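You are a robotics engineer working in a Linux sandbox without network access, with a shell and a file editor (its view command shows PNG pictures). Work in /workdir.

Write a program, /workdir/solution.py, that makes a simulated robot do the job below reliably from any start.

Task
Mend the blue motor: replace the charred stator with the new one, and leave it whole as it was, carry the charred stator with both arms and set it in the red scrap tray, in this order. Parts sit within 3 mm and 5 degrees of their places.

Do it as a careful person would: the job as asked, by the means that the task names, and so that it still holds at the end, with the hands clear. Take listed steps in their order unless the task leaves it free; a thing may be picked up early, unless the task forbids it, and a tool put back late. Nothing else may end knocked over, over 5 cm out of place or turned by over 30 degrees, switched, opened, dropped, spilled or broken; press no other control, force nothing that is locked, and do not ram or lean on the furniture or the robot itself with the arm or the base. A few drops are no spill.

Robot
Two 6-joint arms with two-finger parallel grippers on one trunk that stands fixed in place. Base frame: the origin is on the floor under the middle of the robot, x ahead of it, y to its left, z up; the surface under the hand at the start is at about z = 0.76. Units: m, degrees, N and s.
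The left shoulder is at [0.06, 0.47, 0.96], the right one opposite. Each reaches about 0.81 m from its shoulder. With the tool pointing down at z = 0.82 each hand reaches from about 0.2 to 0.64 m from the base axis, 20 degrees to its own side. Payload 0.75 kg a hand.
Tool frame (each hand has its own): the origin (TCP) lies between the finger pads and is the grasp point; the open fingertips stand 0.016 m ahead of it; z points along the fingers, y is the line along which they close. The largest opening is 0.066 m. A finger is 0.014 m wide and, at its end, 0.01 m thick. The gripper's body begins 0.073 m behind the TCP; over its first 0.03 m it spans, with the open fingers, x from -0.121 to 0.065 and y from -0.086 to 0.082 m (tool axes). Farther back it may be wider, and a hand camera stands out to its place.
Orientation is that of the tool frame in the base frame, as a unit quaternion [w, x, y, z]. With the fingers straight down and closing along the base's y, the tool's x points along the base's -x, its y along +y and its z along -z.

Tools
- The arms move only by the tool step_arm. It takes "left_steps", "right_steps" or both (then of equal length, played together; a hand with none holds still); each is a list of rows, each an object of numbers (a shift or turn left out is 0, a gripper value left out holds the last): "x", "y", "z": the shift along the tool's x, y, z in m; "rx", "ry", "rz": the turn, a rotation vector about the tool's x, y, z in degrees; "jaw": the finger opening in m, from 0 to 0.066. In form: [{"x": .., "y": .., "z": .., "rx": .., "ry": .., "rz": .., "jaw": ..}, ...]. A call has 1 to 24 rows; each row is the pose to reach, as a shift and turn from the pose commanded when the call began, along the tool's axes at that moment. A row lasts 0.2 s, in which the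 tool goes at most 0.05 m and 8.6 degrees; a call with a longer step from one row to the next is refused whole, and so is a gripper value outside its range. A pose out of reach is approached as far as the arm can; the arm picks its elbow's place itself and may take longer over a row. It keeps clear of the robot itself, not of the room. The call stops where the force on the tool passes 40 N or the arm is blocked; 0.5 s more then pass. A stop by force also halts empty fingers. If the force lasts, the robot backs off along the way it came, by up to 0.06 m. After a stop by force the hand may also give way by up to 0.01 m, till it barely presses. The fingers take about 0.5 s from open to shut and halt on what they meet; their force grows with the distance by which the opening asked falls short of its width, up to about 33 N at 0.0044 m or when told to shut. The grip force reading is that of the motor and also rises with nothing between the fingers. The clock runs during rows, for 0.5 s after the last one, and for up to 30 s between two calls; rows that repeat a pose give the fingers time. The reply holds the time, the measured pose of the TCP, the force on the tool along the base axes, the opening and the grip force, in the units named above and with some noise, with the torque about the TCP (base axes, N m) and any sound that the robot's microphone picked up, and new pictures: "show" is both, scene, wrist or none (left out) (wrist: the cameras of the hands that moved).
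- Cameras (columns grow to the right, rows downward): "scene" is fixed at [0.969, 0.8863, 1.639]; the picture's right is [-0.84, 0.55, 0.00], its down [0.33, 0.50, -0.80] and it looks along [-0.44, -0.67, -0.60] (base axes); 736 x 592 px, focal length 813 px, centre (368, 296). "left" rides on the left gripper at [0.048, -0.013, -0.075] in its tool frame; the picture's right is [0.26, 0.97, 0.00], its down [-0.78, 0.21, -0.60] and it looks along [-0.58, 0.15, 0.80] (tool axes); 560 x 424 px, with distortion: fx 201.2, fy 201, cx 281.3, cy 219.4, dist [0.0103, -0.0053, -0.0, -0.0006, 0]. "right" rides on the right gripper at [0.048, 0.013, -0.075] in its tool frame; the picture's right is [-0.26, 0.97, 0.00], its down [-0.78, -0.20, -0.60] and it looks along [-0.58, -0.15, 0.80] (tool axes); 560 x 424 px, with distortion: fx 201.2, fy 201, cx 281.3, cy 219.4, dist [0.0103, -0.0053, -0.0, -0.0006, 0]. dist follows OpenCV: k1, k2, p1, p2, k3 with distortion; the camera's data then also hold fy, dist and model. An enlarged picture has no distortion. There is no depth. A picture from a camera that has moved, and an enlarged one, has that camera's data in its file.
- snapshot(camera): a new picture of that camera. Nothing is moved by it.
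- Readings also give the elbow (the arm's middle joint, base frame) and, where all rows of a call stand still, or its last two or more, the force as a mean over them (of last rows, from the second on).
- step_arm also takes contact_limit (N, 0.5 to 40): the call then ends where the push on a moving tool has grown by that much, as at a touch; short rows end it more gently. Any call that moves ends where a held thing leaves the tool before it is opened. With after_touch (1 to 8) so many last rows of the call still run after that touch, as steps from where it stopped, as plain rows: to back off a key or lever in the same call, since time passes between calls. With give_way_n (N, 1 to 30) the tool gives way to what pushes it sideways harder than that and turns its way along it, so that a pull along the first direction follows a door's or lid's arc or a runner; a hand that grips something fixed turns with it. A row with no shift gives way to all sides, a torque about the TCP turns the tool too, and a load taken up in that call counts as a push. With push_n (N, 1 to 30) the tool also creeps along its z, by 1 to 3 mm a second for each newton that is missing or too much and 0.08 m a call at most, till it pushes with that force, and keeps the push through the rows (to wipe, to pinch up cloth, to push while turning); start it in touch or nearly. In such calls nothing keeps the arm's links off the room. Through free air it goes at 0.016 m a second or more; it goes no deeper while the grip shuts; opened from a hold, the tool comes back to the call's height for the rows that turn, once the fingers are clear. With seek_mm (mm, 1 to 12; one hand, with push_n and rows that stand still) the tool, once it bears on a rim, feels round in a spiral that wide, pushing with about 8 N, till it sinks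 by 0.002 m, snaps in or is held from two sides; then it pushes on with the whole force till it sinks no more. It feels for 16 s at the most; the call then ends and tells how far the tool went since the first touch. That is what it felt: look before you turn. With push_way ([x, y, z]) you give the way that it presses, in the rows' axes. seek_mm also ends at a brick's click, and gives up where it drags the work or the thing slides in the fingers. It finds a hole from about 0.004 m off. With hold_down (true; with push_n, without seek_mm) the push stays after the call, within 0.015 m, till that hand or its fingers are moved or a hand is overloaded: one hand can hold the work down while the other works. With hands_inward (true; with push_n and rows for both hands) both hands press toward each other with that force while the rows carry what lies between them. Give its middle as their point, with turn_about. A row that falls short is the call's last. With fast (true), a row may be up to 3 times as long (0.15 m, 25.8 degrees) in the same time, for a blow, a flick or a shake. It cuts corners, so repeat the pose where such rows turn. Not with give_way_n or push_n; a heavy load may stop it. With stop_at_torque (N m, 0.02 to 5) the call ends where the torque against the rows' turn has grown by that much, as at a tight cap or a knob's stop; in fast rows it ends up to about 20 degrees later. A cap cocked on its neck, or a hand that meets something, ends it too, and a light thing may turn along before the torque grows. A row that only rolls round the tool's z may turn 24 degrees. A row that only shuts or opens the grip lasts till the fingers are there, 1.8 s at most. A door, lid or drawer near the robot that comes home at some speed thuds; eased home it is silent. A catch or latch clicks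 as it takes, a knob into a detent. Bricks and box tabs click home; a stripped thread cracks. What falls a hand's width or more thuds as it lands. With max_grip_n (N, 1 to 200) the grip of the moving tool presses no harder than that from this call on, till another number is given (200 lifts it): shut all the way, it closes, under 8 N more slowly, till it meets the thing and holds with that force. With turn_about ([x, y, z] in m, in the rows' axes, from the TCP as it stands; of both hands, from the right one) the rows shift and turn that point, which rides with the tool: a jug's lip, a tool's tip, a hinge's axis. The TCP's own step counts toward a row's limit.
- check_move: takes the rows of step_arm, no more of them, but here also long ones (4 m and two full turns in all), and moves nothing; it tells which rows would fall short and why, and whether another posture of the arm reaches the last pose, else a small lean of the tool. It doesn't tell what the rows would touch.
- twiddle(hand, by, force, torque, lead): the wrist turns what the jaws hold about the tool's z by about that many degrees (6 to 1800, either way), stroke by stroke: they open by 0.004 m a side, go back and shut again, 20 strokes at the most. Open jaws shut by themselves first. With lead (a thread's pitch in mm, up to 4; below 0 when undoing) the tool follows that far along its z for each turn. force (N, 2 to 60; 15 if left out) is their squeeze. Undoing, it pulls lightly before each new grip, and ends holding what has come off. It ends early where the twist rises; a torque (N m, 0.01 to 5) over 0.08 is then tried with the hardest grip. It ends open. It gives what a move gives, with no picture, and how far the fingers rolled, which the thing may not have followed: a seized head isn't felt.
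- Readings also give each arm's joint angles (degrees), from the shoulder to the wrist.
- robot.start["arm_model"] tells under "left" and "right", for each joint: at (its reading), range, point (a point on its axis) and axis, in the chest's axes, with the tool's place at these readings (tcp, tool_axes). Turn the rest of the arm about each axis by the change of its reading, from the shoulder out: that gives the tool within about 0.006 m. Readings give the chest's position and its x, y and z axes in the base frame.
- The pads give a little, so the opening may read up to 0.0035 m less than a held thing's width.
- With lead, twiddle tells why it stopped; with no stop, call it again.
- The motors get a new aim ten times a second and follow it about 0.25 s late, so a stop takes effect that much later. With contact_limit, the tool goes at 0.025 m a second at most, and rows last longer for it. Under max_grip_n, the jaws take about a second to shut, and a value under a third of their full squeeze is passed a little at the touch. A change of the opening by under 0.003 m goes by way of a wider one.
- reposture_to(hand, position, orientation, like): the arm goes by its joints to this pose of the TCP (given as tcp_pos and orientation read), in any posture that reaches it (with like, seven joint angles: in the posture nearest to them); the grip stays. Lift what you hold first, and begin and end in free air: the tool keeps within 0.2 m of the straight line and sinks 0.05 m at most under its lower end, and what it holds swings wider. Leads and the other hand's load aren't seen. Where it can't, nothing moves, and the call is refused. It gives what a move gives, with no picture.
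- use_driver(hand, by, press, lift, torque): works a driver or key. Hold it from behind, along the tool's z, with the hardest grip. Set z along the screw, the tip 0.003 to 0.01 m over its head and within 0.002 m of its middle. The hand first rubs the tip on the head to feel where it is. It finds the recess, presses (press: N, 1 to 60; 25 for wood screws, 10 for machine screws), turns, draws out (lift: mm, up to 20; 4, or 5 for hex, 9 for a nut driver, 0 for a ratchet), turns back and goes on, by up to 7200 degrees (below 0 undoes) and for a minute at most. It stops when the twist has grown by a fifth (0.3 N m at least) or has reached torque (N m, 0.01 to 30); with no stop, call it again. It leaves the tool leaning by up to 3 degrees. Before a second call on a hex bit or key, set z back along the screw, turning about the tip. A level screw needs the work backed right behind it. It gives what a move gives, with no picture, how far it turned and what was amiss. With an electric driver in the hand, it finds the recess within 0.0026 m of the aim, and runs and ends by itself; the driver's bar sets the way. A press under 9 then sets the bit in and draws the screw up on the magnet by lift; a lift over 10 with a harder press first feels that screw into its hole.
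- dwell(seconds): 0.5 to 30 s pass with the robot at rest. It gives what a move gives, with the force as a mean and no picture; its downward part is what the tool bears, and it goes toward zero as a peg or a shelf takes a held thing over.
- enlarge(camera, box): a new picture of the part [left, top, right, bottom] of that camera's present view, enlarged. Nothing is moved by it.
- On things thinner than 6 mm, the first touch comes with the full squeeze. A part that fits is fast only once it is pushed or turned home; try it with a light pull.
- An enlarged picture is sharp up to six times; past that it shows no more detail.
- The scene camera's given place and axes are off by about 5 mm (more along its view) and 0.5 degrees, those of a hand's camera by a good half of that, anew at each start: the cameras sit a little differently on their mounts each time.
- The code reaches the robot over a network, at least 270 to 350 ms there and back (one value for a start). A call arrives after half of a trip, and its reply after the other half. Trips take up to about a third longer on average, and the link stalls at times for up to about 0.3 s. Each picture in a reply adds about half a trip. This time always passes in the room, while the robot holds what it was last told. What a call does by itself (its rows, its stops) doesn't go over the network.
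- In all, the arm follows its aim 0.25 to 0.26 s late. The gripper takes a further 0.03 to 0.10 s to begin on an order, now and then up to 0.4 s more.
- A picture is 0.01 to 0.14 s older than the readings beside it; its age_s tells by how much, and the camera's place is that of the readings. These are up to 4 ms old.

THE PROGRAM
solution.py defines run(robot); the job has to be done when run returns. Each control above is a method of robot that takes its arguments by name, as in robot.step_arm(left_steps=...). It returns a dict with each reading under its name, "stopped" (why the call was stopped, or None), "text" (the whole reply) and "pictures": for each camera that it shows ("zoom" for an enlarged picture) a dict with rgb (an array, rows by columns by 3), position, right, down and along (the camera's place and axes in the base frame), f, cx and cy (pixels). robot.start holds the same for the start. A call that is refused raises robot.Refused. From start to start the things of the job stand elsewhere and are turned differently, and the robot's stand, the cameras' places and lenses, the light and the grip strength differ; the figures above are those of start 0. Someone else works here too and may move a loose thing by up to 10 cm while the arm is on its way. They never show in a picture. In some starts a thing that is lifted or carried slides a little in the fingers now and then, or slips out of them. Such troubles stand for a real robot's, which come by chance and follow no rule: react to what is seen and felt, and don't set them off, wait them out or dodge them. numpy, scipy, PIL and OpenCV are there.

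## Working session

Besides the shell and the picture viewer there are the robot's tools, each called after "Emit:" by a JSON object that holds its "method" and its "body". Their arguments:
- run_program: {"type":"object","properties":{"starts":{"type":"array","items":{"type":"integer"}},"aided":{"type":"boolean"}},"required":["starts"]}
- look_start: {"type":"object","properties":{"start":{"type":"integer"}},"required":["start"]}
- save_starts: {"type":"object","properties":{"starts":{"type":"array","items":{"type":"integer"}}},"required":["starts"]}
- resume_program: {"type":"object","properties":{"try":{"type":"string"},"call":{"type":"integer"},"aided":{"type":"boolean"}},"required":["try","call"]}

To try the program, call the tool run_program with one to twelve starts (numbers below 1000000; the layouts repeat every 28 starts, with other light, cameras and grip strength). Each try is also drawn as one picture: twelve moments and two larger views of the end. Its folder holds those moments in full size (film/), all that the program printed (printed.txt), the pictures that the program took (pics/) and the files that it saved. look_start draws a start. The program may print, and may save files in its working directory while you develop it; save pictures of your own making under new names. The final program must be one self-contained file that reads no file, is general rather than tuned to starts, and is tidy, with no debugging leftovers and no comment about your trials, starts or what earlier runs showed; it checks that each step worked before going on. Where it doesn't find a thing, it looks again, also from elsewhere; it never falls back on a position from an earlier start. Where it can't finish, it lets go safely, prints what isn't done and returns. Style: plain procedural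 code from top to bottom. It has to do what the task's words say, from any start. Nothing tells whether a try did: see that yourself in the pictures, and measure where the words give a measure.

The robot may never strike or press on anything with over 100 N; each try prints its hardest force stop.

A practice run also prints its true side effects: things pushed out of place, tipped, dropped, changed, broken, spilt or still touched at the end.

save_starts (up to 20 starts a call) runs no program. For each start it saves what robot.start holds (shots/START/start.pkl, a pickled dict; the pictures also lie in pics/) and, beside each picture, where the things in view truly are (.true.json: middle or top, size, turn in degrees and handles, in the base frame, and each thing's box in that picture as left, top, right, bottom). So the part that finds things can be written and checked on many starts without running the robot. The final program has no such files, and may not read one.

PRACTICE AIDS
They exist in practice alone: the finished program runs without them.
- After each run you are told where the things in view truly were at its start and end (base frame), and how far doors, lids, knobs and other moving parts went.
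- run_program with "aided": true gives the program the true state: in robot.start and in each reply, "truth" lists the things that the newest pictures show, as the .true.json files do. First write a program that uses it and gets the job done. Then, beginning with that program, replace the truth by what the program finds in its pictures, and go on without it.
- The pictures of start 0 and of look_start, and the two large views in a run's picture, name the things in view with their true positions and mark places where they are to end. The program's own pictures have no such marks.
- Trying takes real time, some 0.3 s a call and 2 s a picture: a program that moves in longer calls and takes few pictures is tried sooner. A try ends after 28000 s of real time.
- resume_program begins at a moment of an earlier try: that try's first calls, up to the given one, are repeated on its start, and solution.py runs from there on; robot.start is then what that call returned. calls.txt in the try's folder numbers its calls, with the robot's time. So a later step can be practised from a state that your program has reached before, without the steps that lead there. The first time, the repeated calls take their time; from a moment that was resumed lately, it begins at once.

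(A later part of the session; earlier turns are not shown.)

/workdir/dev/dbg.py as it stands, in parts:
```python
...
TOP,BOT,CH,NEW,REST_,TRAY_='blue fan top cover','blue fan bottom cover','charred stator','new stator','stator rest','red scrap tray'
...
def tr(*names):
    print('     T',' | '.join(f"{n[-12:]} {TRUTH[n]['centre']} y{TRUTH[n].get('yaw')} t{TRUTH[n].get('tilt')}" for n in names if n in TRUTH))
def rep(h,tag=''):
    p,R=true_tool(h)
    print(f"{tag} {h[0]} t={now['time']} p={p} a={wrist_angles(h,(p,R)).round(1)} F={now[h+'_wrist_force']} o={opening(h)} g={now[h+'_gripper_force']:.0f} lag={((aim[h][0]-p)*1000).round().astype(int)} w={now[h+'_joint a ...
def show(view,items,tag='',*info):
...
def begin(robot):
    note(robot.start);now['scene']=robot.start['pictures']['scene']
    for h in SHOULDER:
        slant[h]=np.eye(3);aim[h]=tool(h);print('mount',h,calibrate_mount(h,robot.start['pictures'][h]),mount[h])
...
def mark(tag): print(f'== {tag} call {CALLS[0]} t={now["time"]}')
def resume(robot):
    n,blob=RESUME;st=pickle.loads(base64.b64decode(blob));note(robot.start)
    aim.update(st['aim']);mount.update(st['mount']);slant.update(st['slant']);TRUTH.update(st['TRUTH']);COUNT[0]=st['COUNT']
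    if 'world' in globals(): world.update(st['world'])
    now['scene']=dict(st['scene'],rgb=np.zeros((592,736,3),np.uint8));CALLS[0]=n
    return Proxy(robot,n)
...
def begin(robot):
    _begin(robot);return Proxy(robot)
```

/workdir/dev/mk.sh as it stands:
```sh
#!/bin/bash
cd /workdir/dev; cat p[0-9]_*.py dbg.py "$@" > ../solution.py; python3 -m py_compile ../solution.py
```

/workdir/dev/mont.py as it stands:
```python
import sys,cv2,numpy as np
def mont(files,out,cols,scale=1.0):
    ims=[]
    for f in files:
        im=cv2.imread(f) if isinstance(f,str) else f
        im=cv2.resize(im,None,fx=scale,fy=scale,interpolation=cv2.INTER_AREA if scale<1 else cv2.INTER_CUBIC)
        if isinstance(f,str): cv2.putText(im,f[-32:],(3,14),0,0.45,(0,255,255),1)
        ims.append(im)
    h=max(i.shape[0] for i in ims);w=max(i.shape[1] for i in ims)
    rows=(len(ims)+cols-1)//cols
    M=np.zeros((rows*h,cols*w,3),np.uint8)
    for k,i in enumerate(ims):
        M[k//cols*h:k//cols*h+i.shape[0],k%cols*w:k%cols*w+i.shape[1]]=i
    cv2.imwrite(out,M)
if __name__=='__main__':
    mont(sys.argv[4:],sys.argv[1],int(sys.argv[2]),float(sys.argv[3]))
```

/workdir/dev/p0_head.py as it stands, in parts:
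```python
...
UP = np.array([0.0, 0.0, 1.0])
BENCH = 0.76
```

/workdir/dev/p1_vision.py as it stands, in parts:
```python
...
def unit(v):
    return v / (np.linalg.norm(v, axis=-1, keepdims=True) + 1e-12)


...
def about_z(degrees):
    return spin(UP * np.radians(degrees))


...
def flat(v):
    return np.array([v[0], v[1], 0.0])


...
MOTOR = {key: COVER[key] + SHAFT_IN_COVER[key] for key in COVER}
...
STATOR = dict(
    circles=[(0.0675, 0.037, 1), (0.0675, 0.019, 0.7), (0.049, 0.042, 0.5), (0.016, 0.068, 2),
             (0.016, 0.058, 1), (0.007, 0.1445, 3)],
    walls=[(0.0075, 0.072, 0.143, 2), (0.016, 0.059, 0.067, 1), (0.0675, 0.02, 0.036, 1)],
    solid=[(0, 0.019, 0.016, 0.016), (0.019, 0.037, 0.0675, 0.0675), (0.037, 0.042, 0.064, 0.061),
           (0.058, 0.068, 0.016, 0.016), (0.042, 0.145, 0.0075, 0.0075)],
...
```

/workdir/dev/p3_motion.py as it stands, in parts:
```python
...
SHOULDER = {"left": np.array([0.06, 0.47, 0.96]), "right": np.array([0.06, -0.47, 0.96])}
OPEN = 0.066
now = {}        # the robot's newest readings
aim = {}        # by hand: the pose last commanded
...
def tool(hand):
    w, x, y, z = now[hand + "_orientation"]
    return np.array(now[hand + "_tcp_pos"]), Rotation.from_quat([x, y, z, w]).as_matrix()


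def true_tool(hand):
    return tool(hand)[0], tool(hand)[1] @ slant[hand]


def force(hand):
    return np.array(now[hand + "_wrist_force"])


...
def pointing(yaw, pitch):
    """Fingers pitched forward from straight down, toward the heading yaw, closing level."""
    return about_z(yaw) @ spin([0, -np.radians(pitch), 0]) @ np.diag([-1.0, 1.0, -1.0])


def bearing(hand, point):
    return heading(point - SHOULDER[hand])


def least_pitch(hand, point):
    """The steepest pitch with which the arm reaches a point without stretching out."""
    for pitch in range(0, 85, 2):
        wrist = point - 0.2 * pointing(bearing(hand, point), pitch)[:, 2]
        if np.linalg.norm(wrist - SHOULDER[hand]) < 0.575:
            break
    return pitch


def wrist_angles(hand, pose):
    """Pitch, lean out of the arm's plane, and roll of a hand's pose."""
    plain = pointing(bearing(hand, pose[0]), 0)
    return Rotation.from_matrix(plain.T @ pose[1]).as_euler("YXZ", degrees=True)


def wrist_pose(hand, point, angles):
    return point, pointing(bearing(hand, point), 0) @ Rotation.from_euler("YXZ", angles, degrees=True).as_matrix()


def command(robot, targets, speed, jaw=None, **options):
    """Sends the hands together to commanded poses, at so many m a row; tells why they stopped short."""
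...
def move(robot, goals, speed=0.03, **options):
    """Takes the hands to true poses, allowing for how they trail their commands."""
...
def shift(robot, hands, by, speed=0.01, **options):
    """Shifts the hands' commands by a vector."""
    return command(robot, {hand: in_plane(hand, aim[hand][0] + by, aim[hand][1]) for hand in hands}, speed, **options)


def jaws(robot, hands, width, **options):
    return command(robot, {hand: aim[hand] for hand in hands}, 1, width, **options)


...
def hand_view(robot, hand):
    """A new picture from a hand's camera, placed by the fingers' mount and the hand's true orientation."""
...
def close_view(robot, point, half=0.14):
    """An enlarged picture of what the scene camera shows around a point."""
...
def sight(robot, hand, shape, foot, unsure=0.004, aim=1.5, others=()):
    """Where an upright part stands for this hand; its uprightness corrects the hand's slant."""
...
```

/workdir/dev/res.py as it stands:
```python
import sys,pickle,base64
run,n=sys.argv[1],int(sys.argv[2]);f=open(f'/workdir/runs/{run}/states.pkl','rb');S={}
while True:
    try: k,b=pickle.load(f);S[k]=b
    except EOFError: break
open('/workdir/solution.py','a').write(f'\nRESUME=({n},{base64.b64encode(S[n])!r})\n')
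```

View /workdir/dev/m1.png

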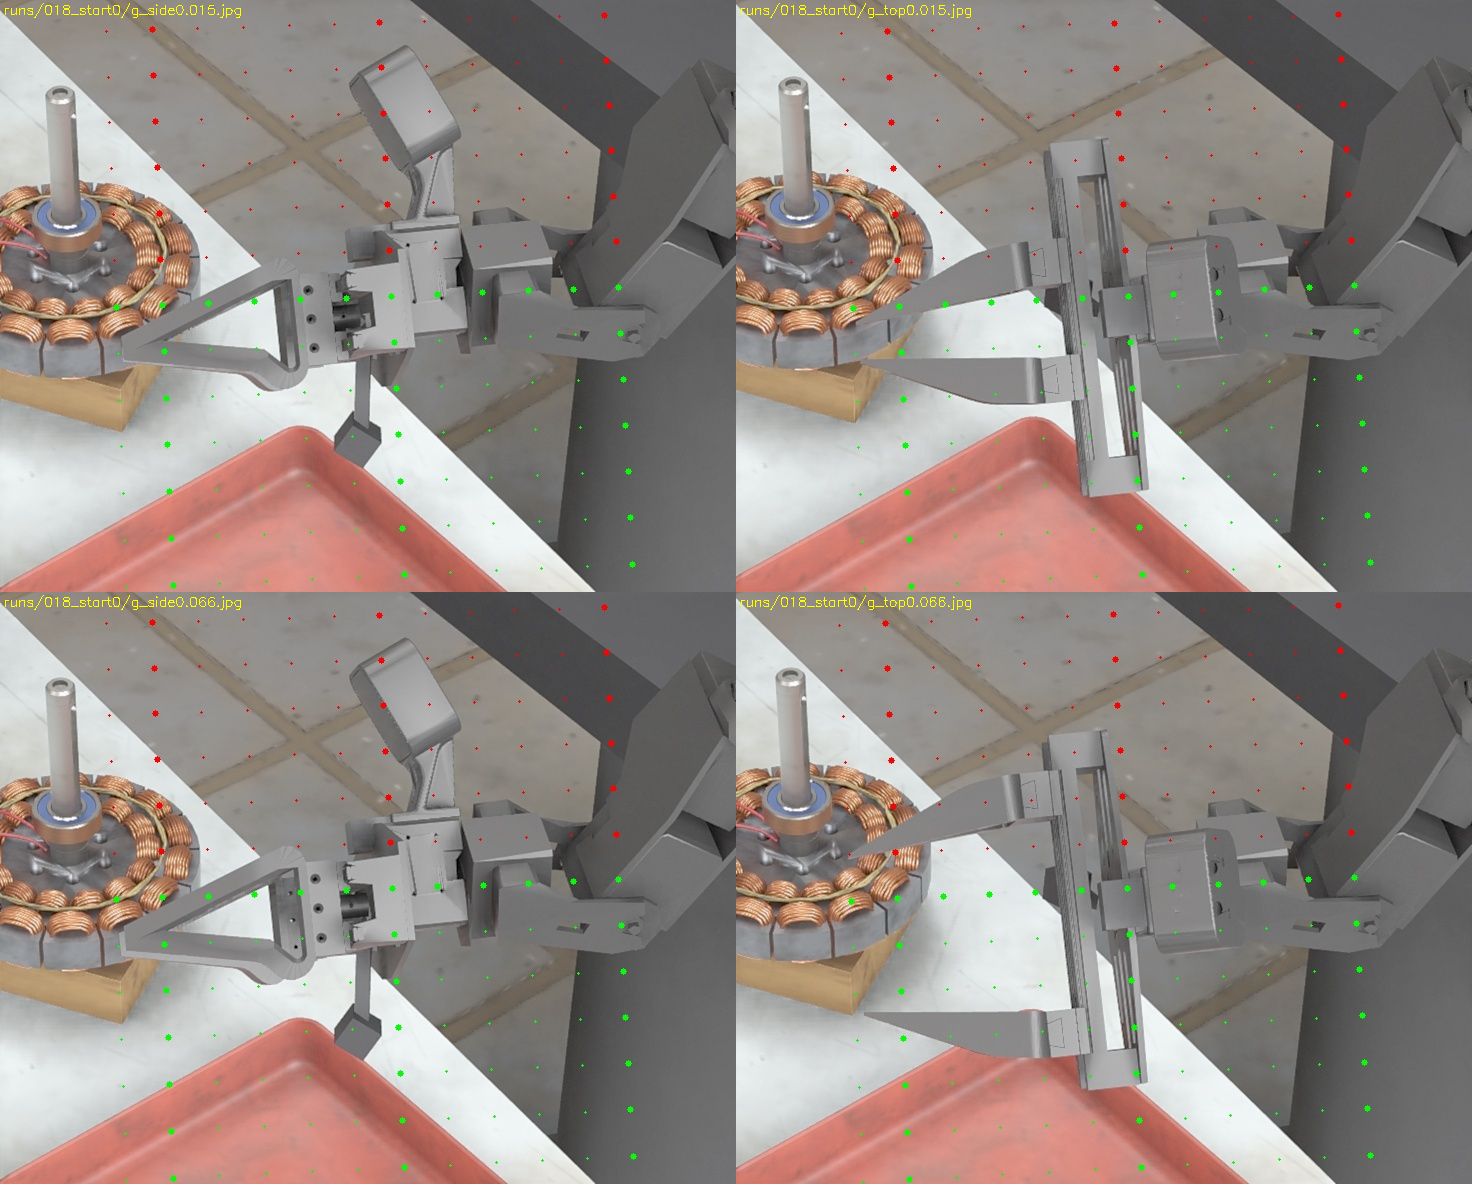

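```bash
cd /workdir/dev; python3 - <<'EOF'
s=open('p3_motion.py').read()
i=s.index('def least_pitch');j=s.index('def wrist_angles')
s=s[:i]+'''def arm_shape(hand, point, pitch):
    """How far the wrist is from the shoulder, and how much it is bent down, for a hand at a point."""
    wrist = point - 0.2 * pointing(bearing(hand, point), pitch)[:, 2] - SHOULDER[hand]
    span = np.linalg.norm(wrist)
    forearm = 90 + np.degrees(np.arcsin(wrist[2] / span) - np.arccos(min(span / 0.606, 1)))
    return span, forearm - pitch


def easy_pitch(hand, points, least=0):
    """The steepest pitch with which the arm reaches the points without stretching out."""
    return next((pitch for pitch in range(least, 80)
                 if max(arm_shape(hand, point, pitch)[0] for point in points) < 0.55), 80)


def bent_pitch(hand, points):
    """The flattest pitch with which the wrist stays clearly bent down at all the points."""
    return next((pitch for pitch in range(62, 0, -1)
                 if min(arm_shape(hand, point, pitch)[1] for point in points) > 9), 0)


'''+s[j:]
open('p3_motion.py','w').write(s)
EOF
cat > p5_hands.py <<'EOF'
# ---------------------------------------------------------------- moving things

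BOTH = ("left", "right")
CRUISE = 1.0        # height at which an empty hand clears every part
world = {}


def facing_pose(hand, point, pitch):
    return point, pointing(bearing(hand, point), pitch)


def travel(robot, goals, jaw=OPEN):
    """Up, across, and no lower than the cruising height."""
    low = {hand: (flat(tool(hand)[0]) + UP * CRUISE, true_tool(hand)[1])
           for hand in goals if tool(hand)[0][2] < CRUISE - 0.02}
    if low:
        move(robot, low, 0.025)
    move(robot, {hand: (flat(point) + UP * max(point[2], CRUISE), turn) for hand, (point, turn) in goals.items()},
         0.035, jaw=jaw)


def stand_by(robot, hands):
    travel(robot, {hand: facing_pose(hand, SHOULDER[hand] * [1, 0.75, 1] + [0.3, 0, 0.08], 5) for hand in hands})


def settle(robot, goals, tolerance=0.0012, speed=0.01, **options):
    for _ in range(4):
        move(robot, goals, speed, **options)
        options.pop("jaw", None)
        if max(np.linalg.norm(tool(hand)[0] - goals[hand][0]) for hand in goals) < tolerance:
            break


def grip_hub(robot, shape, foot, pitch, yaw=None):
    hand = "right"
    turn = facing_pose(hand, foot, pitch)[1]
    travel(robot, {hand: (foot + UP * 0.19 + 0.015 * unit(flat(foot - SHOULDER[hand])), turn)})
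    foot = sight(robot, hand, shape, foot, 0.012, 3)
    for height in (0.14, 0.075):
        move(robot, {hand: (foot + UP * height, turn)}, 0.02)
        foot = sight(robot, hand, shape, foot)
    tip = foot + UP * 0.036
    goal = tip - 0.011 * turn[:, 2] - 0.0034 * turn[:, 0]
    settle(robot, {hand: (goal + UP * 0.006, turn)}, 0.002, jaw=0.056)
    rep(hand, "over hub"); print(goal)
    for _ in range(5):
        before = tool(hand)[0][2]
        shift(robot, [hand], -UP * 0.006 + flat(goal - tool(hand)[0]), 0.004)
        rep(hand, "down")
        if tool(hand)[0][2] > before - 0.002 and force(hand)[2] > 5:
            break
    jaws(robot, [hand], 0)
    rep(hand, "hub")
    return foot


def slide(robot, hand, by, speed=0.006):
    """Drags what the hand holds over the bench, without turning it or changing how it bears on it."""
    goal, turn = tool(hand)[0] + by, true_tool(hand)[1]
    for _ in range(3):
        miss = flat(goal - tool(hand)[0])
        if np.linalg.norm(miss) > 0.003:
            command(robot, {hand: (aim[hand][0] + miss, aim[hand][1])}, speed)
            rep(hand, "slide")


def shaft_pose(hand, foot, grip, back=0.0):
    height, pitch = grip[hand]
    turn = pointing(bearing(hand, foot), pitch)
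    return foot + UP * (height + back * 0.4) - back * unit(flat(turn[:, 2])) - 0.002 * turn[:, 0], turn


def grip_shaft(robot, foot, grip):
    travel(robot, {hand: shaft_pose(hand, foot, grip, 0.07) for hand in grip})
    move(robot, {hand: shaft_pose(hand, foot, grip, 0.06) for hand in grip}, 0.02)
    seen = {hand: sight(robot, hand, STATOR, foot, 0.01, 3) for hand in grip}
    move(robot, {hand: shaft_pose(hand, seen[hand], grip, 0.025) for hand in grip}, 0.012, jaw=0.04)
    seen = {hand: sight(robot, hand, STATOR, seen[hand]) for hand in grip}
    settle(robot, {hand: shaft_pose(hand, seen[hand], grip) for hand in grip}, 0.002)
    for hand in grip:
        rep(hand, "at shaft"); print(shaft_pose(hand, seen[hand], grip)[0])
    jaws(robot, grip, 0)


def middle():
    return (tool("left")[0] + tool("right")[0]) / 2


def glide(robot, held, by, speed=0.003):
    """Shifts both hands alike, each keeping the pitch and roll with which it took hold."""
    goals = {hand: wrist_pose(hand, tool(hand)[0] + by, held[hand]) for hand in BOTH}
    stopped = move(robot, goals, speed)
    for hand in BOTH:
        rep(hand, "  glide")
    tr(world["held"])
    return stopped


def two_hand_grip(source, target, upper):
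    lower = "left" if upper == "right" else "right"
    return {upper: (0.133, bent_pitch(upper, [source + UP * 0.133, target + UP * 0.133])), lower: (0.087, 76)}


def carry(robot, source, target, upper, clear):
    grip = two_hand_grip(source, target, upper)
    print(grip)
    grip_shaft(robot, source, grip)
    held = {hand: wrist_angles(hand, true_tool(hand)) for hand in BOTH}
    offset = middle() - source
    mark("gripped")
    glide(robot, held, UP * 0.035, 0.004)
    top = flat(source) + UP * clear
    for _ in range(4):
        miss = top + offset - middle()
        if miss[2] < 0.004:
            break
        glide(robot, held, miss, 0.004)
    mark("lifted")
    for _ in range(3):
        miss = flat(target + offset - middle())
        if np.linalg.norm(miss) < 0.003:
            break
        glide(robot, held, miss)
    mark("over")
    return held, offset


def lower(robot, held, offset, target, step=0.012):
    for _ in range(14):
        before = middle()
        glide(robot, held, flat(target + offset - before) - UP * step, 0.003)
        if middle()[2] > before[2] - step / 3 and force("left")[2] + force("right")[2] > 14:
            break


def let_go(robot, hands):
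    jaws(robot, hands, 0.04)
    move(robot, {hand: (tool(hand)[0] + UP * 0.02 - 0.04 * unit(flat(tool(hand)[1][:, 2])), true_tool(hand)[1])
                 for hand in hands}, 0.01)
EOF
cat > e6.py <<'EOF'
def run(robot):
    robot=begin(robot);e=0.385;h='right'
    M=np.array([e+0.05,-0.12,BENCH]);R=np.array([e+0.175,0,0.781]);P=np.array([e+0.045,0.06,BENCH]);C=np.array([e+0.11,-0.37,BENCH])
    stand_by(robot,BOTH)
    f=foot(NEW);g={'left':(0.09,easy_pitch('left',[f+UP*0.09,R+UP*0.09],30))};print(g)
    grip_shaft(robot,f,g);slide(robot,'left',flat(R-foot(REST_))*1.03,0.003);let_go(robot,['left']);tr(NEW,REST_);stand_by(robot,['left'])
    mark('motor')
    f=foot(TOP);pitch=easy_pitch(h,[f+UP*0.05,M+UP*0.22],5);print(pitch)
    grip_hub(robot,MOTOR,f,pitch);slide(robot,h,flat(M-f));tr(TOP,BOT)
    mark('pop')
    p0,turn=true_tool(h)
    for k in range(10):
        shift(robot,[h],UP*0.006+0.7*flat(p0-tool(h)[0]),0.003);rep(h,'pull');tr(TOP,BOT)
        if tool(h)[0][2]>p0[2]+0.006: break
    for z in (0.03,0.07,0.135):
        move(robot,{h:(p0+UP*z,turn)},0.005);rep(h,'lift');tr(TOP,BOT,CH)
    show(close_view(robot,M+UP*0.1,0.18),[],'open');show(hand_view(robot,h),[],'held')
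    d=flat(C-M)
    move(robot,{h:(p0+d+UP*0.135,about_z(bearing(h,C)-bearing(h,M))@turn)},0.012);rep(h,'over')
    move(robot,{h:(p0+d+UP*-0.02,true_tool(h)[1])},0.01);rep(h,'low');tr(TOP)
    for k in range(6):
        z=tool(h)[0][2];shift(robot,[h],-UP*0.008,0.004);rep(h,'set');tr(TOP)
        if tool(h)[0][2]>z-0.002 and force(h)[2]>4: break
    jaws(robot,[h],0.06);tr(TOP,BOT,CH)
    mark('carry1')
    world['held']=CH
    held,offset=carry(robot,foot(CH),P,'right',0.82)
    show(close_view(robot,M+UP*0.05,0.18),[],'empty')
    lower(robot,held,offset,P);let_go(robot,BOTH);tr(CH,BOT)
    show(hand_view(robot,'left'),[],'stands');show(close_view(robot,P+UP*0.05,0.15),[],'stands')
    mark('carry2')
    world['held']=NEW
    held,offset=carry(robot,foot(NEW),foot(BOT),'left',0.822)
    show(hand_view(robot,'left'),[],'over');show(close_view(robot,M+UP*0.05,0.2),[],'over');tr(NEW,BOT,CH,REST_)
    mark('end');robot.dwell(seconds=0.5)
EOF
./mk.sh e6.py
```

```text
(no output)
```

Emit:
{"method": "run_program", "body": {"starts": [7], "aided": true}}

```text
start 7: the program ran to its end; ended at 195 s after 98 calls; force stops 2, the hardest at 40 N; side effects: mf ring is still touched; mf new is still touched; picture: runs/019_start7/film.png
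truly, at the start (base frame, m): blue fan bottom cover middle [0.49, -0.181, 0.778], turned -71.0 degrees; new stator middle [0.526, 0.032, 0.853], turned -88.0 degrees; blue fan top cover middle [0.49, -0.181, 0.818], turned -71.0 degrees; charred stator middle [0.49, -0.181, 0.837], turned -71.0 degrees; scrap top [0.52, 0.256, 0.764], turned -95.0 degrees; stator rest middle [0.526, 0.032, 0.775], turned -88.0 degrees; red scrap tray middle [0.52, 0.256, 0.777], turned -95.0 degrees; wire brush middle [0.685, 0.17, 0.78], turned 87.0 degrees
truly, at the end (base frame, m): new stator middle [0.416, -0.108, 0.853], turned -96.0 degrees; blue fan top cover middle [0.485, -0.352, 0.782], turned -104.0 degrees; charred stator middle [0.421, 0.062, 0.832], turned -84.0 degrees; scrap top [0.52, 0.256, 0.764], turned -95.0 degrees; stator rest middle [0.417, -0.108, 0.775], turned -120.0 degrees; tare key middle [0.704, -0.142, 0.781], slid to -0.0 (shut 0.0, open 0.002); red scrap tray middle [0.52, 0.256, 0.777], turned -95.0 degrees; wire scale middle [0.794, -0.175, 0.777], turned 70.0 degrees; wire brush middle [0.685, 0.17, 0.78], turned 87.0 degrees; paint brush middle [0.75, 0.13, 0.768], turned 98.0 degrees; fan canopy middle [0.835, -0.067, 0.785], turned 90.0 degrees; grey fan top cover middle [0.758, -0.378, 0.833], turned 130.0 degrees; grey fan bottom cover middle [0.758, -0.378, 0.794], turned 130.0 degrees
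truly, parts that move: tare key slides from 0 (shut) to 2 (open) mm: -0 at the start, -0 to -0 on the way, -0 at the end; turn counter turns from 0 (shut) to 360 (open) degrees: 0 at the start, 0 to 0 on the way, 0 at the end
dings are from after the stop); the commanded pose is now the me
  glide l t=169.5 p=[0.5588 0.0043 0.9215] a=[-50.4  -0.9  -1. ] F=[-2.2, 2.0, -2.8] o=0.0147 g=20 lag=[0 0 0] w=[1.4, 20.7, 1.2]
  glide r t=169.5 p=[0.5477 0.0126 0.8777] a=[-72.6  -1.6  -0.6] F=[0.6, 1.5, -2.6] o=0.0143 g=20 lag=[0 0 0] w=[0.1, -21.0, -1.0]
     T new stator [0.555, 0.004, 0.861] y-86.0 t1
  glide l t=172.3 p=[0.5572 0.0025 0.9201] a=[-50.7  -1.4  -0.7] F=[10.2, -12.0, -11.7] o=0.0147 g=20 lag=[ 4  2 35] w=[-0.3, 19.6, 2.6]
  glide r t=172.3 p=[0.5469 0.0113 0.8761] a=[-72.7  -1.8  -1. ] F=[10.0, 10.6, -13.5] o=0.0143 g=20 lag=[ 3  1 35] w=[-0.2, -21.6, -1.1]
     T new stator [0.554, 0.002, 0.859] y-86.0 t0
  glide l t=175.1 p=[0.5576 0.0019 0.922 ] a=[-51.3  -1.3  -0.9] F=[18.5, -20.1, -18.8] o=0.0147 g=20 lag=[ 7  4 68] w=[0.0, 19.1, 2.4]
  glide r t=175.1 p=[0.5472 0.0114 0.8782] a=[-73.   -1.7  -1. ] F=[16.9, 16.7, -24.2] o=0.0143 g=20 lag=[ 6  3 68] w=[-0.3, -21.9, -1.0]
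     T new stator [0.555, 0.002, 0.861] y-86.0 t0
== lifted call 90 t=175.1
   STOP 176.5 stopped in row 3 (left hand): the force on the tool passed its limit at 40 N (the readings are from after the stop); the commanded pose is now the mea
  glide l t=176.5 p=[0.5538 0.0018 0.9175] a=[-50.4  -1.4  -1.1] F=[-5.2, 4.8, -5.0] o=0.0148 g=20 lag=[0 0 0] w=[-0.1, 19.5, 2.6]
  glide r t=176.5 p=[0.5436 0.0099 0.8736] a=[-72.5  -1.7  -0.9] F=[-5.4, -4.3, -2.4] o=0.0143 g=20 lag=[0 0 0] w=[0.0, -22.3, -1.3]
     T new stator [0.551, 0.001, 0.857] y-86.0 t1
   SOUND 182.2 ['heard: thud']
  glide l t=191.1 p=[ 0.4209 -0.1051  0.9138] a=[-53.8  -1.7   0.7] F=[-6.7, 8.1, -4.6] o=0.0145 g=20 lag=[-3 -4  4] w=[-2.4, 12.9, 3.2]
  glide r t=191.1 p=[ 0.4095 -0.0965  0.8714] a=[-76.7  -1.6  -1. ] F=[5.0, 7.1, -7.3] o=0.0143 g=20 lag=[-2 -4  2] w=[-0.1, -53.8, -1.2]
     T new stator [0.419, -0.105, 0.854] y-96.0 t1
  glide l t=192.4 p=[ 0.4195 -0.1073  0.9137] a=[-54.2  -1.7  -0.5] F=[-3.4, 5.1, -2.8] o=0.0145 g=20 lag=[-4 -5  4] w=[-2.5, 12.4, 4.6]
  glide r t=192.4 p=[ 0.4073 -0.0995  0.8711] a=[-75.9  -1.7  -0.6] F=[4.2, 6.4, -7.3] o=0.0143 g=20 lag=[-2 -5  3] w=[-0.1, -52.9, -0.9]
     T new stator [0.417, -0.107, 0.853] y-96.0 t1
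== over call 95 t=192.4
   V 19 t=192.4 over 
   V 20 t=192.4 over 
     T new stator [0.417, -0.108, 0.853] y-96.0 t1 | bottom cover [0.148, -0.12, 0.122] y-124.0 t135 | arred stator [0.421, 0.062, 0.832] y-84.0 t0 | stator rest [0.418, -0.107, 0.775] y-120.0 t0
== end call 97 t=192.4
```

```bash
cd /workdir; grep -v "^   V" runs/019_start7/printed.txt | sed -e 's/stopped in row/row/; s/ (the readings are from after the stop)//; s/an top cover/top/; s/bottom cover/bot/; s/arred stator/ch/' | cut -c1-150 | sed -n '3,112p'
```

```text
{'left': (0.09, 45)}
at shaft l t=13.6 p=[0.5293 0.0334 0.8708] a=[-45.   -1.1  -1.2] F=[-6.8, 5.2, 1.2] o=0.0402 g=0 lag=[ 2  1 -2] w=[0.2, 16.8, 2.4]
[0.5292 0.0336 0.8709]
slide l t=19.2 p=[0.5648 0.0009 0.8714] a=[-44.7  -1.3  -1.2] F=[-12.0, 11.4, 3.0] o=0.0145 g=20 lag=[ 2  1 -3] w=[0.3, 26.1, 2.3]
     T new stator [0.557, 0.004, 0.853] y-87.0 t0 | stator rest [0.557, 0.004, 0.775] y-87.0 t0
== motor call 13 t=27.5
5
over hub r t=38.6 p=[ 0.4908 -0.1767  0.8482] a=[-5.2  0.3  0.2] F=[-0.7, -0.2, -0.1] o=0.0559 g=0 lag=[ 2 -1  0] w=[-2.6, 59.4, 2.1]
[ 0.4911 -0.1778  0.843 ]
down r t=39.9 p=[ 0.4929 -0.1755  0.8475] a=[-5.8  0.3  0.1] F=[0.3, 0.2, 3.5] o=0.0559 g=0 lag=[ 0 -3 -5] w=[-2.6, 58.7, 2.0]
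down r t=41.1 p=[ 0.4925 -0.1767  0.8419] a=[-6.   0.3 -0.1] F=[0.5, 1.9, 6.4] o=0.0559 g=0 lag=[-1 -4 -6] w=[-2.5, 57.4, 1.9]
down r t=42.4 p=[ 0.4926 -0.1767  0.8417] a=[-6.5  0.2 -0.2] F=[2.5, 1.8, 14.8] o=0.0559 g=0 lag=[ -3  -5 -12] w=[-2.5, 56.7, 1.8]
hub r t=44.2 p=[ 0.4931 -0.1765  0.8425] a=[-6.7  0.  -0.1] F=[-1.7, 0.0, 11.1] o=0.0425 g=20 lag=[ -3  -5 -12] w=[-2.2, 56.5, 1.6]
slide r t=47.9 p=[ 0.4665 -0.1457  0.8423] a=[-6.9  1.4  8.3] F=[10.5, -2.8, 10.9] o=0.0425 g=20 lag=[-32  25 -12] w=[-4.3, 56.1, 11.8]
slide r t=50.1 p=[ 0.4261 -0.1026  0.8421] a=[-6.8  1.8 13.2] F=[2.4, -4.4, 7.5] o=0.0425 g=20 lag=[-20  12 -12] w=[-4.9, 56.5, 17.2]
slide r t=51.6 p=[ 0.4252 -0.102   0.8421] a=[-6.8  1.5 13. ] F=[0.7, -0.5, 9.8] o=0.0425 g=20 lag=[ -7  -1 -12] w=[-4.4, 56.5, 16.7]
     T top [0.423, -0.107, 0.818] y-74.0 t0 | bot [0.423, -0.107, 0.778] y-74.0 t0
== pop call 28 t=51.6
pull r t=53.0 p=[ 0.4248 -0.102   0.8421] a=[-6.6  1.3 12.8] F=[0.4, -0.4, 3.2] o=0.0425 g=21 lag=[-6 -1 -6] w=[-4.3, 56.6, 16.2]
     T top [0.422, -0.107, 0.818] y-73.0 t0 | bot [0.422, -0.107, 0.778] y-73.0 t0
pull r t=54.5 p=[ 0.4224 -0.1035  0.842 ] a=[-5.7  1.3 12.1] F=[1.0, 0.2, -3.0] o=0.0425 g=20 lag=[-4  0  0] w=[-4.0, 57.6, 15.4]
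     T top [0.42, -0.108, 0.818] y-73.0 t0 | bot [0.42, -0.108, 0.778] y-73.0 t0
pull r t=56.0 p=[ 0.4196 -0.1054  0.8422] a=[-4.7  1.2 12. ] F=[-4.7, -5.3, -7.7] o=0.0425 g=20 lag=[1 3 6] w=[-3.9, 58.8, 15.1]
     T top [0.417, -0.111, 0.818] y-72.0 t0 | bot [0.417, -0.111, 0.778] y-72.0 t0
pull r t=57.5 p=[ 0.4191 -0.1063  0.8421] a=[-3.3  1.1 12.1] F=[-8.8, -8.3, -11.9] o=0.0425 g=20 lag=[ 5  6 12] w=[-3.8, 60.7, 15.0]
     T top [0.416, -0.111, 0.818] y-72.0 t0 | bot [0.416, -0.111, 0.778] y-72.0 t0
pull r t=59.0 p=[ 0.4244 -0.101   0.8505] a=[-3.5  1.2 11.3] F=[-7.7, -8.1, -5.3] o=0.0425 g=20 lag=[ 4  4 10] w=[-3.8, 62.7, 14.1]
     T top [0.421, -0.107, 0.826] y-72.0 t1 | bot [0.418, -0.11, 0.778] y-71.0 t0
lift r t=61.0 p=[ 0.4262 -0.0996  0.8644] a=[-6.5  1.3 13.2] F=[8.3, 9.2, -5.8] o=0.0425 g=20 lag=[ 3  2 17] w=[-4.1, 60.5, 16.2]
     T top [0.424, -0.104, 0.839] y-74.0 t2 | bot [0.418, -0.11, 0.778] y-71.0 t0 | ch [0.422, -0.107, 0.838] y-71.0 t4
lift r t=63.9 p=[ 0.4237 -0.1028  0.9085] a=[-5.8  1.6 13.3] F=[1.6, 2.5, -7.6] o=0.0425 g=20 lag=[ 5  2 21] w=[-4.2, 67.7, 16.0]
     T top [0.421, -0.108, 0.883] y-74.0 t1 | bot [0.418, -0.11, 0.778] y-71.0 t0 | ch [0.419, -0.109, 0.837] y-71.0 t1
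lift r t=67.5 p=[ 0.4275 -0.1011  0.9771] a=[-7.4  1.6 12.8] F=[1.2, 0.9, -8.5] o=0.0425 g=20 lag=[ 3  2 21] w=[-4.0, 77.1, 14.9]
     T top [0.426, -0.106, 0.951] y-73.0 t3 | bot [0.418, -0.11, 0.778] y-71.0 t0 | ch [0.419, -0.11, 0.837] y-71.0 t0
over r t=74.1 p=[ 0.4883 -0.3494  0.9869] a=[-7.7  1.4 13.5] F=[8.2, 3.5, -3.1] o=0.0425 g=20 lag=[ 0 -1 11] w=[-3.9, 70.4, 16.2]
low r t=78.4 p=[ 0.4845 -0.3507  0.8356] a=[-9.1  1.  13.7] F=[0.9, 0.5, -0.1] o=0.0425 g=20 lag=[ 0 -2 -2] w=[-5.1, 42.4, 18.8]
     T top [0.482, -0.353, 0.805] y-104.0 t4
set r t=79.8 p=[ 0.4837 -0.351   0.8267] a=[-9.1  1.  13.7] F=[0.7, 0.0, -1.0] o=0.0425 g=20 lag=[ 1 -2 -1] w=[-5.2, 41.0, 18.9]
     T top [0.482, -0.353, 0.796] y-104.0 t4
set r t=81.3 p=[ 0.4845 -0.3509  0.8194] a=[-9.2  1.  13.6] F=[2.1, 0.5, 1.4] o=0.0425 g=20 lag=[ 0 -2 -2] w=[-5.4, 39.7, 19.1]
     T top [0.482, -0.353, 0.788] y-104.0 t4
set r t=82.8 p=[ 0.4854 -0.3506  0.8125] a=[-9.4  1.1 13.6] F=[-0.5, -1.1, 5.6] o=0.0425 g=20 lag=[-1 -2 -3] w=[-5.7, 38.5, 19.5]
     T top [0.482, -0.353, 0.782] y-104.0 t0
set r t=84.3 p=[ 0.488  -0.3499  0.8112] a=[-10.2   1.2  13.7] F=[-2.6, -0.8, 13.0] o=0.0423 g=20 lag=[ -3  -3 -10] w=[-5.9, 37.4, 19.8]
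     T top [0.485, -0.352, 0.782] y-104.0 t0
     T top [0.485, -0.352, 0.782] y-104.0 t0 | bot [0.418, -0.11, 0.778] y-71.0 t0 | ch [0.419, -0.11, 0.837] y-71.0 t0
== carry1 call 45 t=86.4
{'right': (0.133, 42), 'left': (0.087, 76)}
at shaft r t=103.2 p=[ 0.416  -0.1026  0.898 ] a=[-42.   -1.7  -1.5] F=[-5.2, -5.6, 0.6] o=0.0398 g=0 lag=[3 0 0] w=[1.0, 8.2, -2.7]
[ 0.4151 -0.1033  0.8982]
at shaft l t=103.2 p=[ 0.4247 -0.1087  0.8521] a=[-75.9  -1.4  -0.5] F=[-3.9, 6.2, 3.8] o=0.0397 g=0 lag=[ 1  0 -2] w=[-0.1, -29.5, 2.3]
[ 0.4244 -0.1085  0.8526]
== gripped call 56 t=104.5
  glide l t=107.1 p=[ 0.4174 -0.1117  0.861 ] a=[-74.   -1.2   0.5] F=[4.4, -11.5, -11.3] o=0.0145 g=20 lag=[ 8  3 24] w=[-0.6, -26.1, 1.7]
  glide r t=107.1 p=[ 0.4102 -0.105   0.9069] a=[-39.   -1.9  -1.7] F=[1.9, 2.9, -13.4] o=0.0146 g=19 lag=[ 9  3 26] w=[0.8, 14.2, -2.7]
     T ch [0.412, -0.111, 0.846] y-71.0 t1
  glide l t=110.5 p=[ 0.4262 -0.1079  0.9024] a=[-75.3  -1.2  -0. ] F=[5.8, -8.5, -10.7] o=0.0145 g=20 lag=[ 6  2 29] w=[-0.7, -23.3, 2.3]
  glide r t=110.5 p=[ 0.4187 -0.101   0.9525] a=[-41.6  -1.9  -2.4] F=[0.7, 3.1, -12.9] o=0.0146 g=20 lag=[ 7  1 27] w=[0.6, 18.6, -3.2]
     T ch [0.422, -0.107, 0.887] y-71.0 t0
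== lifted call 58 t=110.5
  glide l t=124.5 p=[0.4382 0.0597 0.9133] a=[-76.7  -1.2  -1. ] F=[4.3, -6.7, -12.0] o=0.0145 g=20 lag=[ 3  2 18] w=[-0.4, -41.8, 3.0]
  glide r t=124.5 p=[0.4303 0.0661 0.9674] a=[-43.7  -1.7  -2.3] F=[-7.9, -9.6, -6.9] o=0.0145 g=20 lag=[ 4  2 12] w=[0.2, 32.5, -2.7]
     T ch [0.433, 0.059, 0.897] y-60.0 t1
== over call 61 t=124.5
  glide l t=127.1 p=[0.4359 0.0623 0.9111] a=[-76.6  -1.2  -0.9] F=[0.8, -1.9, -5.3] o=0.0145 g=20 lag=[2 0 9] w=[-0.3, -42.3, 2.8]
  glide r t=127.1 p=[0.428  0.0683 0.9652] a=[-43.6  -1.6  -1.7] F=[-4.3, -4.8, -0.7] o=0.0145 g=20 lag=[4 0 2] w=[0.0, 32.5, -1.9]
     T ch [0.431, 0.062, 0.895] y-60.0 t1
  glide l t=129.0 p=[0.4344 0.0621 0.8992] a=[-76.1  -1.5  -0.4] F=[0.4, 0.7, -3.8] o=0.0145 g=20 lag=[ 3 -1  9] w=[0.2, -43.4, 1.9]
  glide r t=129.0 p=[0.4269 0.0675 0.9533] a=[-42.   -1.7  -1.5] F=[-5.3, -7.3, -2.4] o=0.0145 g=20 lag=[4 0 2] w=[0.1, 33.6, -1.8]
     T ch [0.43, 0.062, 0.883] y-60.0 t1
  glide l t=130.9 p=[0.4358 0.0625 0.8885] a=[-75.7  -1.4   0.1] F=[-2.9, 3.9, -1.8] o=0.0145 g=20 lag=[ 3 -2  7] w=[0.1, -44.4, 1.6]
  glide r t=130.9 p=[0.4279 0.0672 0.9422] a=[-42.   -1.8  -1.5] F=[0.1, 1.2, -0.6] o=0.0145 g=20 lag=[ 4 -1  1] w=[0.2, 31.8, -2.0]
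     T ch [0.431, 0.063, 0.872] y-60.0 t1
  glide l t=132.8 p=[0.436  0.0614 0.877 ] a=[-76.   -1.3   0.1] F=[-4.5, 3.4, -1.0] o=0.0145 g=20 lag=[ 2 -2  7] w=[0.0, -46.5, 1.6]
  glide r t=132.8 p=[0.4274 0.066  0.9308] a=[-41.8  -1.7  -2. ] F=[-0.9, 0.4, -0.6] o=0.0145 g=20 lag=[ 4 -1  0] w=[0.1, 30.1, -2.2]
     T ch [0.431, 0.061, 0.86] y-60.0 t1
  glide l t=134.8 p=[0.4354 0.0619 0.8645] a=[-76.2  -1.2  -0.1] F=[-3.4, 2.8, -1.7] o=0.0145 g=20 lag=[ 2 -3  7] w=[-0.3, -48.6, 2.0]
  glide r t=134.8 p=[0.4271 0.0671 0.9184] a=[-42.2  -1.7  -2.1] F=[-0.7, 1.3, 0.0] o=0.0145 g=20 lag=[ 4 -2  1] w=[0.0, 27.6, -2.3]
     T ch [0.43, 0.061, 0.848] y-60.0 t1
  glide l t=136.7 p=[0.4351 0.0604 0.8515] a=[-76.1  -1.2  -0.3] F=[-3.0, 2.9, -1.3] o=0.0145 g=21 lag=[ 3 -2  8] w=[-0.3, -49.9, 2.2]
  glide r t=136.7 p=[0.4266 0.0656 0.9058] a=[-41.7  -1.4  -1.8] F=[-3.5, -5.5, -1.5] o=0.0145 g=20 lag=[ 5 -1  1] w=[-0.5, 26.5, -1.6]
     T ch [0.43, 0.06, 0.835] y-61.0 t1
  glide l t=138.6 p=[0.4401 0.0611 0.8488] a=[-77.3  -1.3  -0.7] F=[-5.4, 7.0, 4.7] o=0.0145 g=20 lag=[-2 -2 -1] w=[-0.2, -51.9, 2.5]
  glide r t=138.6 p=[0.4316 0.0666 0.9029] a=[-43.   -1.6  -2.2] F=[-0.7, -1.5, 4.5] o=0.0145 g=20 lag=[ 0 -2 -8] w=[0.1, 24.4, -2.6]
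     T ch [0.434, 0.06, 0.833] y-60.0 t1
  glide l t=140.4 p=[0.4418 0.0611 0.8489] a=[-77.7  -1.7  -1. ] F=[-5.3, 8.9, 11.5] o=0.0145 g=20 lag=[ -8  -2 -13] w=[0.4, -52.5, 2.5]
  glide r t=140.4 p=[0.4338 0.0665 0.9028] a=[-43.5  -1.6  -1.7] F=[-0.3, -3.0, 11.6] o=0.0146 g=20 lag=[ -7  -2 -20] w=[-0.1, 23.6, -1.8]
     T ch [0.436, 0.06, 0.833] y-60.0 t2
     T ch [0.433, 0.06, 0.832] y-60.0 t0 | bot [0.414, -0.109, 0.778] y-71.0 t0
== carry2 call 74 t=144.5
{'left': (0.133, 54), 'right': (0.087, 76)}
at shaft l t=160.3 p=[0.561  0.0043 0.914 ] a=[-54.   -1.4  -1. ] F=[-7.5, 7.3, 0.6] o=0.0399 g=0 lag=[ 2  0 -2] w=[-0.5, 13.3, 3.0]
[0.56   0.0054 0.9136]
at shaft r t=160.3 p=[0.5488 0.0141 0.87  ] a=[-75.9  -2.   -0.6] F=[-7.4, -6.9, 2.9] o=0.0397 g=0 lag=[ 2 -1  1] w=[-0.8, -26.4, -0.3]
[0.5489 0.0132 0.8707]
== gripped call 85 t=161.6
  glide l t=164.2 p=[0.5576 0.0044 0.914 ] a=[-51.1  -1.2  -1.3] F=[2.2, -3.5, -10.6] o=0.0147 g=20 lag=[ 5  0 33] w=[0.4, 17.9, 2.4]
  glide r t=164.2 p=[0.5468 0.0133 0.8705] a=[-73.1  -1.8  -0.5] F=[11.1, 12.2, -13.9] o=0.0143 g=20 lag=[ 4  0 35] w=[-0.1, -22.7, -0.8]
     T new stator [0.554, 0.004, 0.854] y-87.0 t1
  glide l t=167.4 p=[0.5579 0.0038 0.9206] a=[-50.2  -1.1  -0.7] F=[5.2, -6.1, -20.3] o=0.0147 g=20 lag=[ 8  0 68] w=[0.7, 20.7, 1.5]
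  glide r t=167.4 p=[0.5471 0.013  0.8766] a=[-72.8  -1.7  -0.5] F=[15.7, 15.9, -21.7] o=0.0143 g=20 lag=[ 7  0 70] w=[-0.1, -21.4, -0.7]
     T new stator [0.554, 0.004, 0.86] y-87.0 t1
   STOP 169.5 row 6 (right hand): the force on the tool passed its limit at 40 N; the commanded pose is now the me
  glide l t=169.5 p=[0.5588 0.0043 0.9215] a=[-50.4  -0.9  -1. ] F=[-2.2, 2.0, -2.8] o=0.0147 g=20 lag=[0 0 0] w=[1.4, 20.7, 1.2]
  glide r t=169.5 p=[0.5477 0.0126 0.8777] a=[-72.6  -1.6  -0.6] F=[0.6, 1.5, -2.6] o=0.0143 g=20 lag=[0 0 0] w=[0.1, -21.0, -1.0]
     T new stator [0.555, 0.004, 0.861] y-86.0 t1
  glide l t=172.3 p=[0.5572 0.0025 0.9201] a=[-50.7  -1.4  -0.7] F=[10.2, -12.0, -11.7] o=0.0147 g=20 lag=[ 4  2 35] w=[-0.3, 19.6, 2.6]
  glide r t=172.3 p=[0.5469 0.0113 0.8761] a=[-72.7  -1.8  -1. ] F=[10.0, 10.6, -13.5] o=0.0143 g=20 lag=[ 3  1 35] w=[-0.2, -21.6, -1.1]
     T new stator [0.554, 0.002, 0.859] y-86.0 t0
  glide l t=175.1 p=[0.5576 0.0019 0.922 ] a=[-51.3  -1.3  -0.9] F=[18.5, -20.1, -18.8] o=0.0147 g=20 lag=[ 7  4 68] w=[0.0, 19.1, 2.4]
```

```bash
cd /workdir; grep "^   V" runs/019_start7/printed.txt | cut -c1-100 | sed -n '6,14p'; python3 dev/mont.py dev/m1.png 3 0.85 runs/019_start7/v00{6,7}.jpg runs/019_start7/v01{2,3,4}.jpg runs/019_start7/v020.jpg
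```

```text
   V 6 t=67.5 open 
   V 7 t=67.5 held 
   V 8 t=95.4 right 0.70 0.63 [ 0.4121 -0.1053  0.7649] lean [-1.   1.2]
   V 9 t=95.4 left 0.71 0.78 [ 0.4234 -0.1067  0.7634] lean [0.3 0.1]
   V 10 t=98.8 right 0.67 0.57 [ 0.4107 -0.1022  0.7636] lean [ 1.4 -0.9]
   V 11 t=98.8 left 0.70 0.74 [ 0.4247 -0.1094  0.764 ] lean [-0.3  0.7]
   V 12 t=124.5 empty 
   V 13 t=144.5 stands 
   V 14 t=144.5 stands 
```

View /workdir/dev/m1.png

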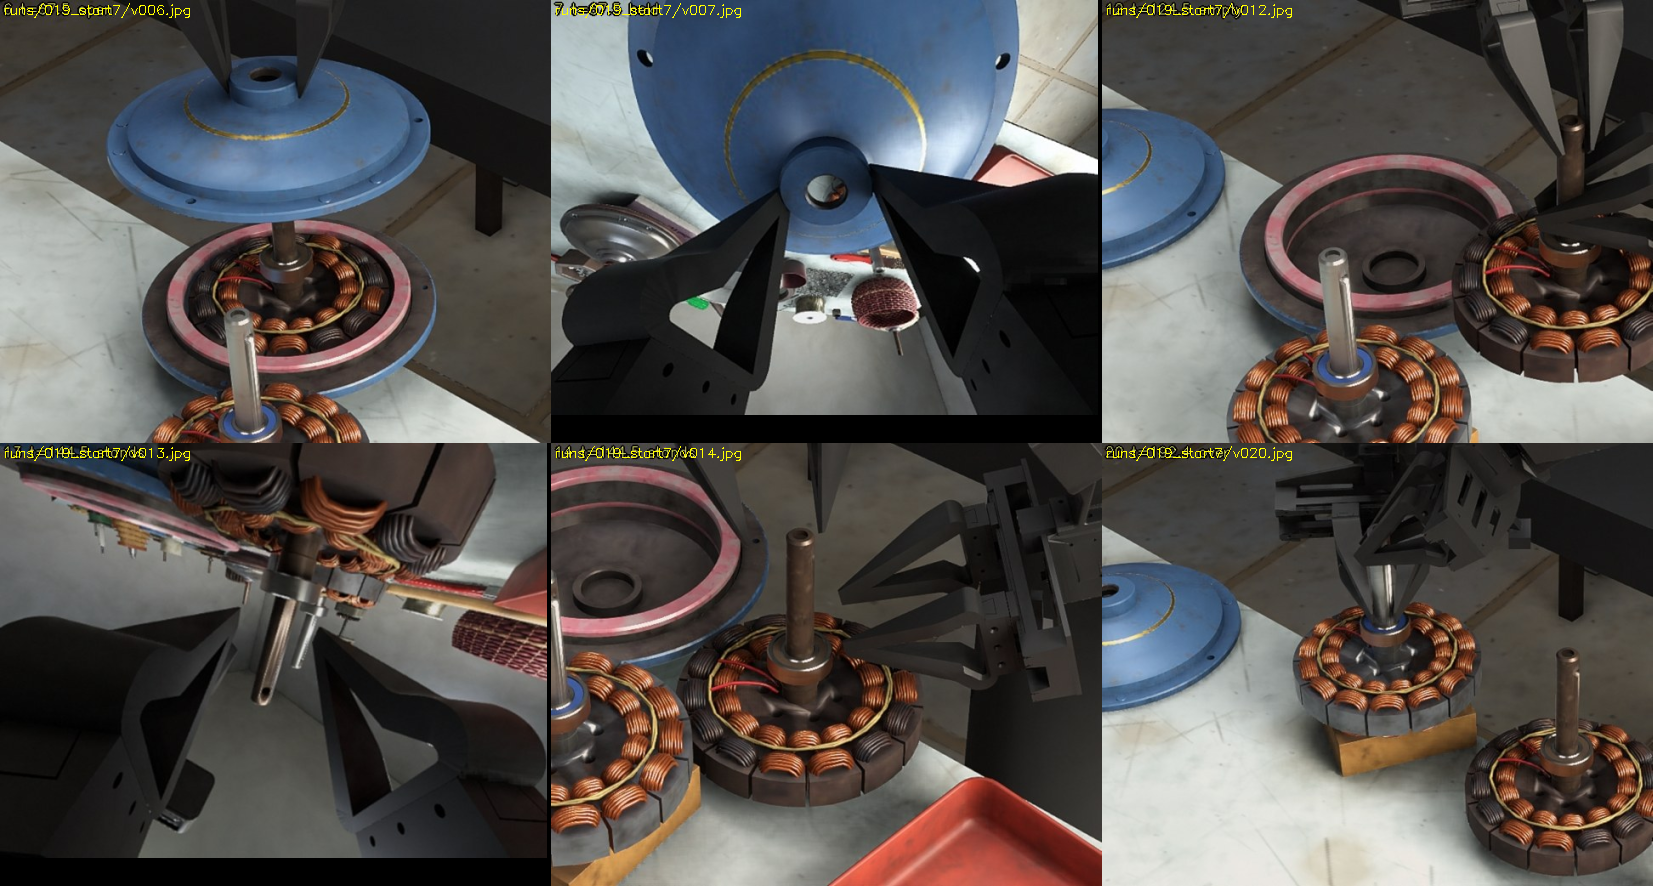

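```bash
cd /workdir/dev; cat > e7.py <<'EOF'
def run(robot):
    robot=resume(robot)
    for k in range(7):
        shift(robot,BOTH,UP*0.01,0.004)
        for h in BOTH: rep(h,'up');print('      ',now[h+'_joint angles'],now[h+'_wrist_torque'])
        tr(NEW,REST_,CH)
    show(close_view(robot,foot(NEW)+UP*0.07,0.2),[],'up');show(close_view(robot,foot(NEW)+UP*0.02,0.1),[],'up')
    for h in BOTH: show(hand_view(robot,h),[],h)
    print(robot.step_arm(left_steps=[{'z':-0.003}],contact_limit=0.5)['stopped'])
    print(robot.step_arm(right_steps=[{'z':-0.003}],contact_limit=0.5)['stopped'])
EOF
./mk.sh e7.py; python3 res.py 019_start7 85
```

```text
(no output)
```

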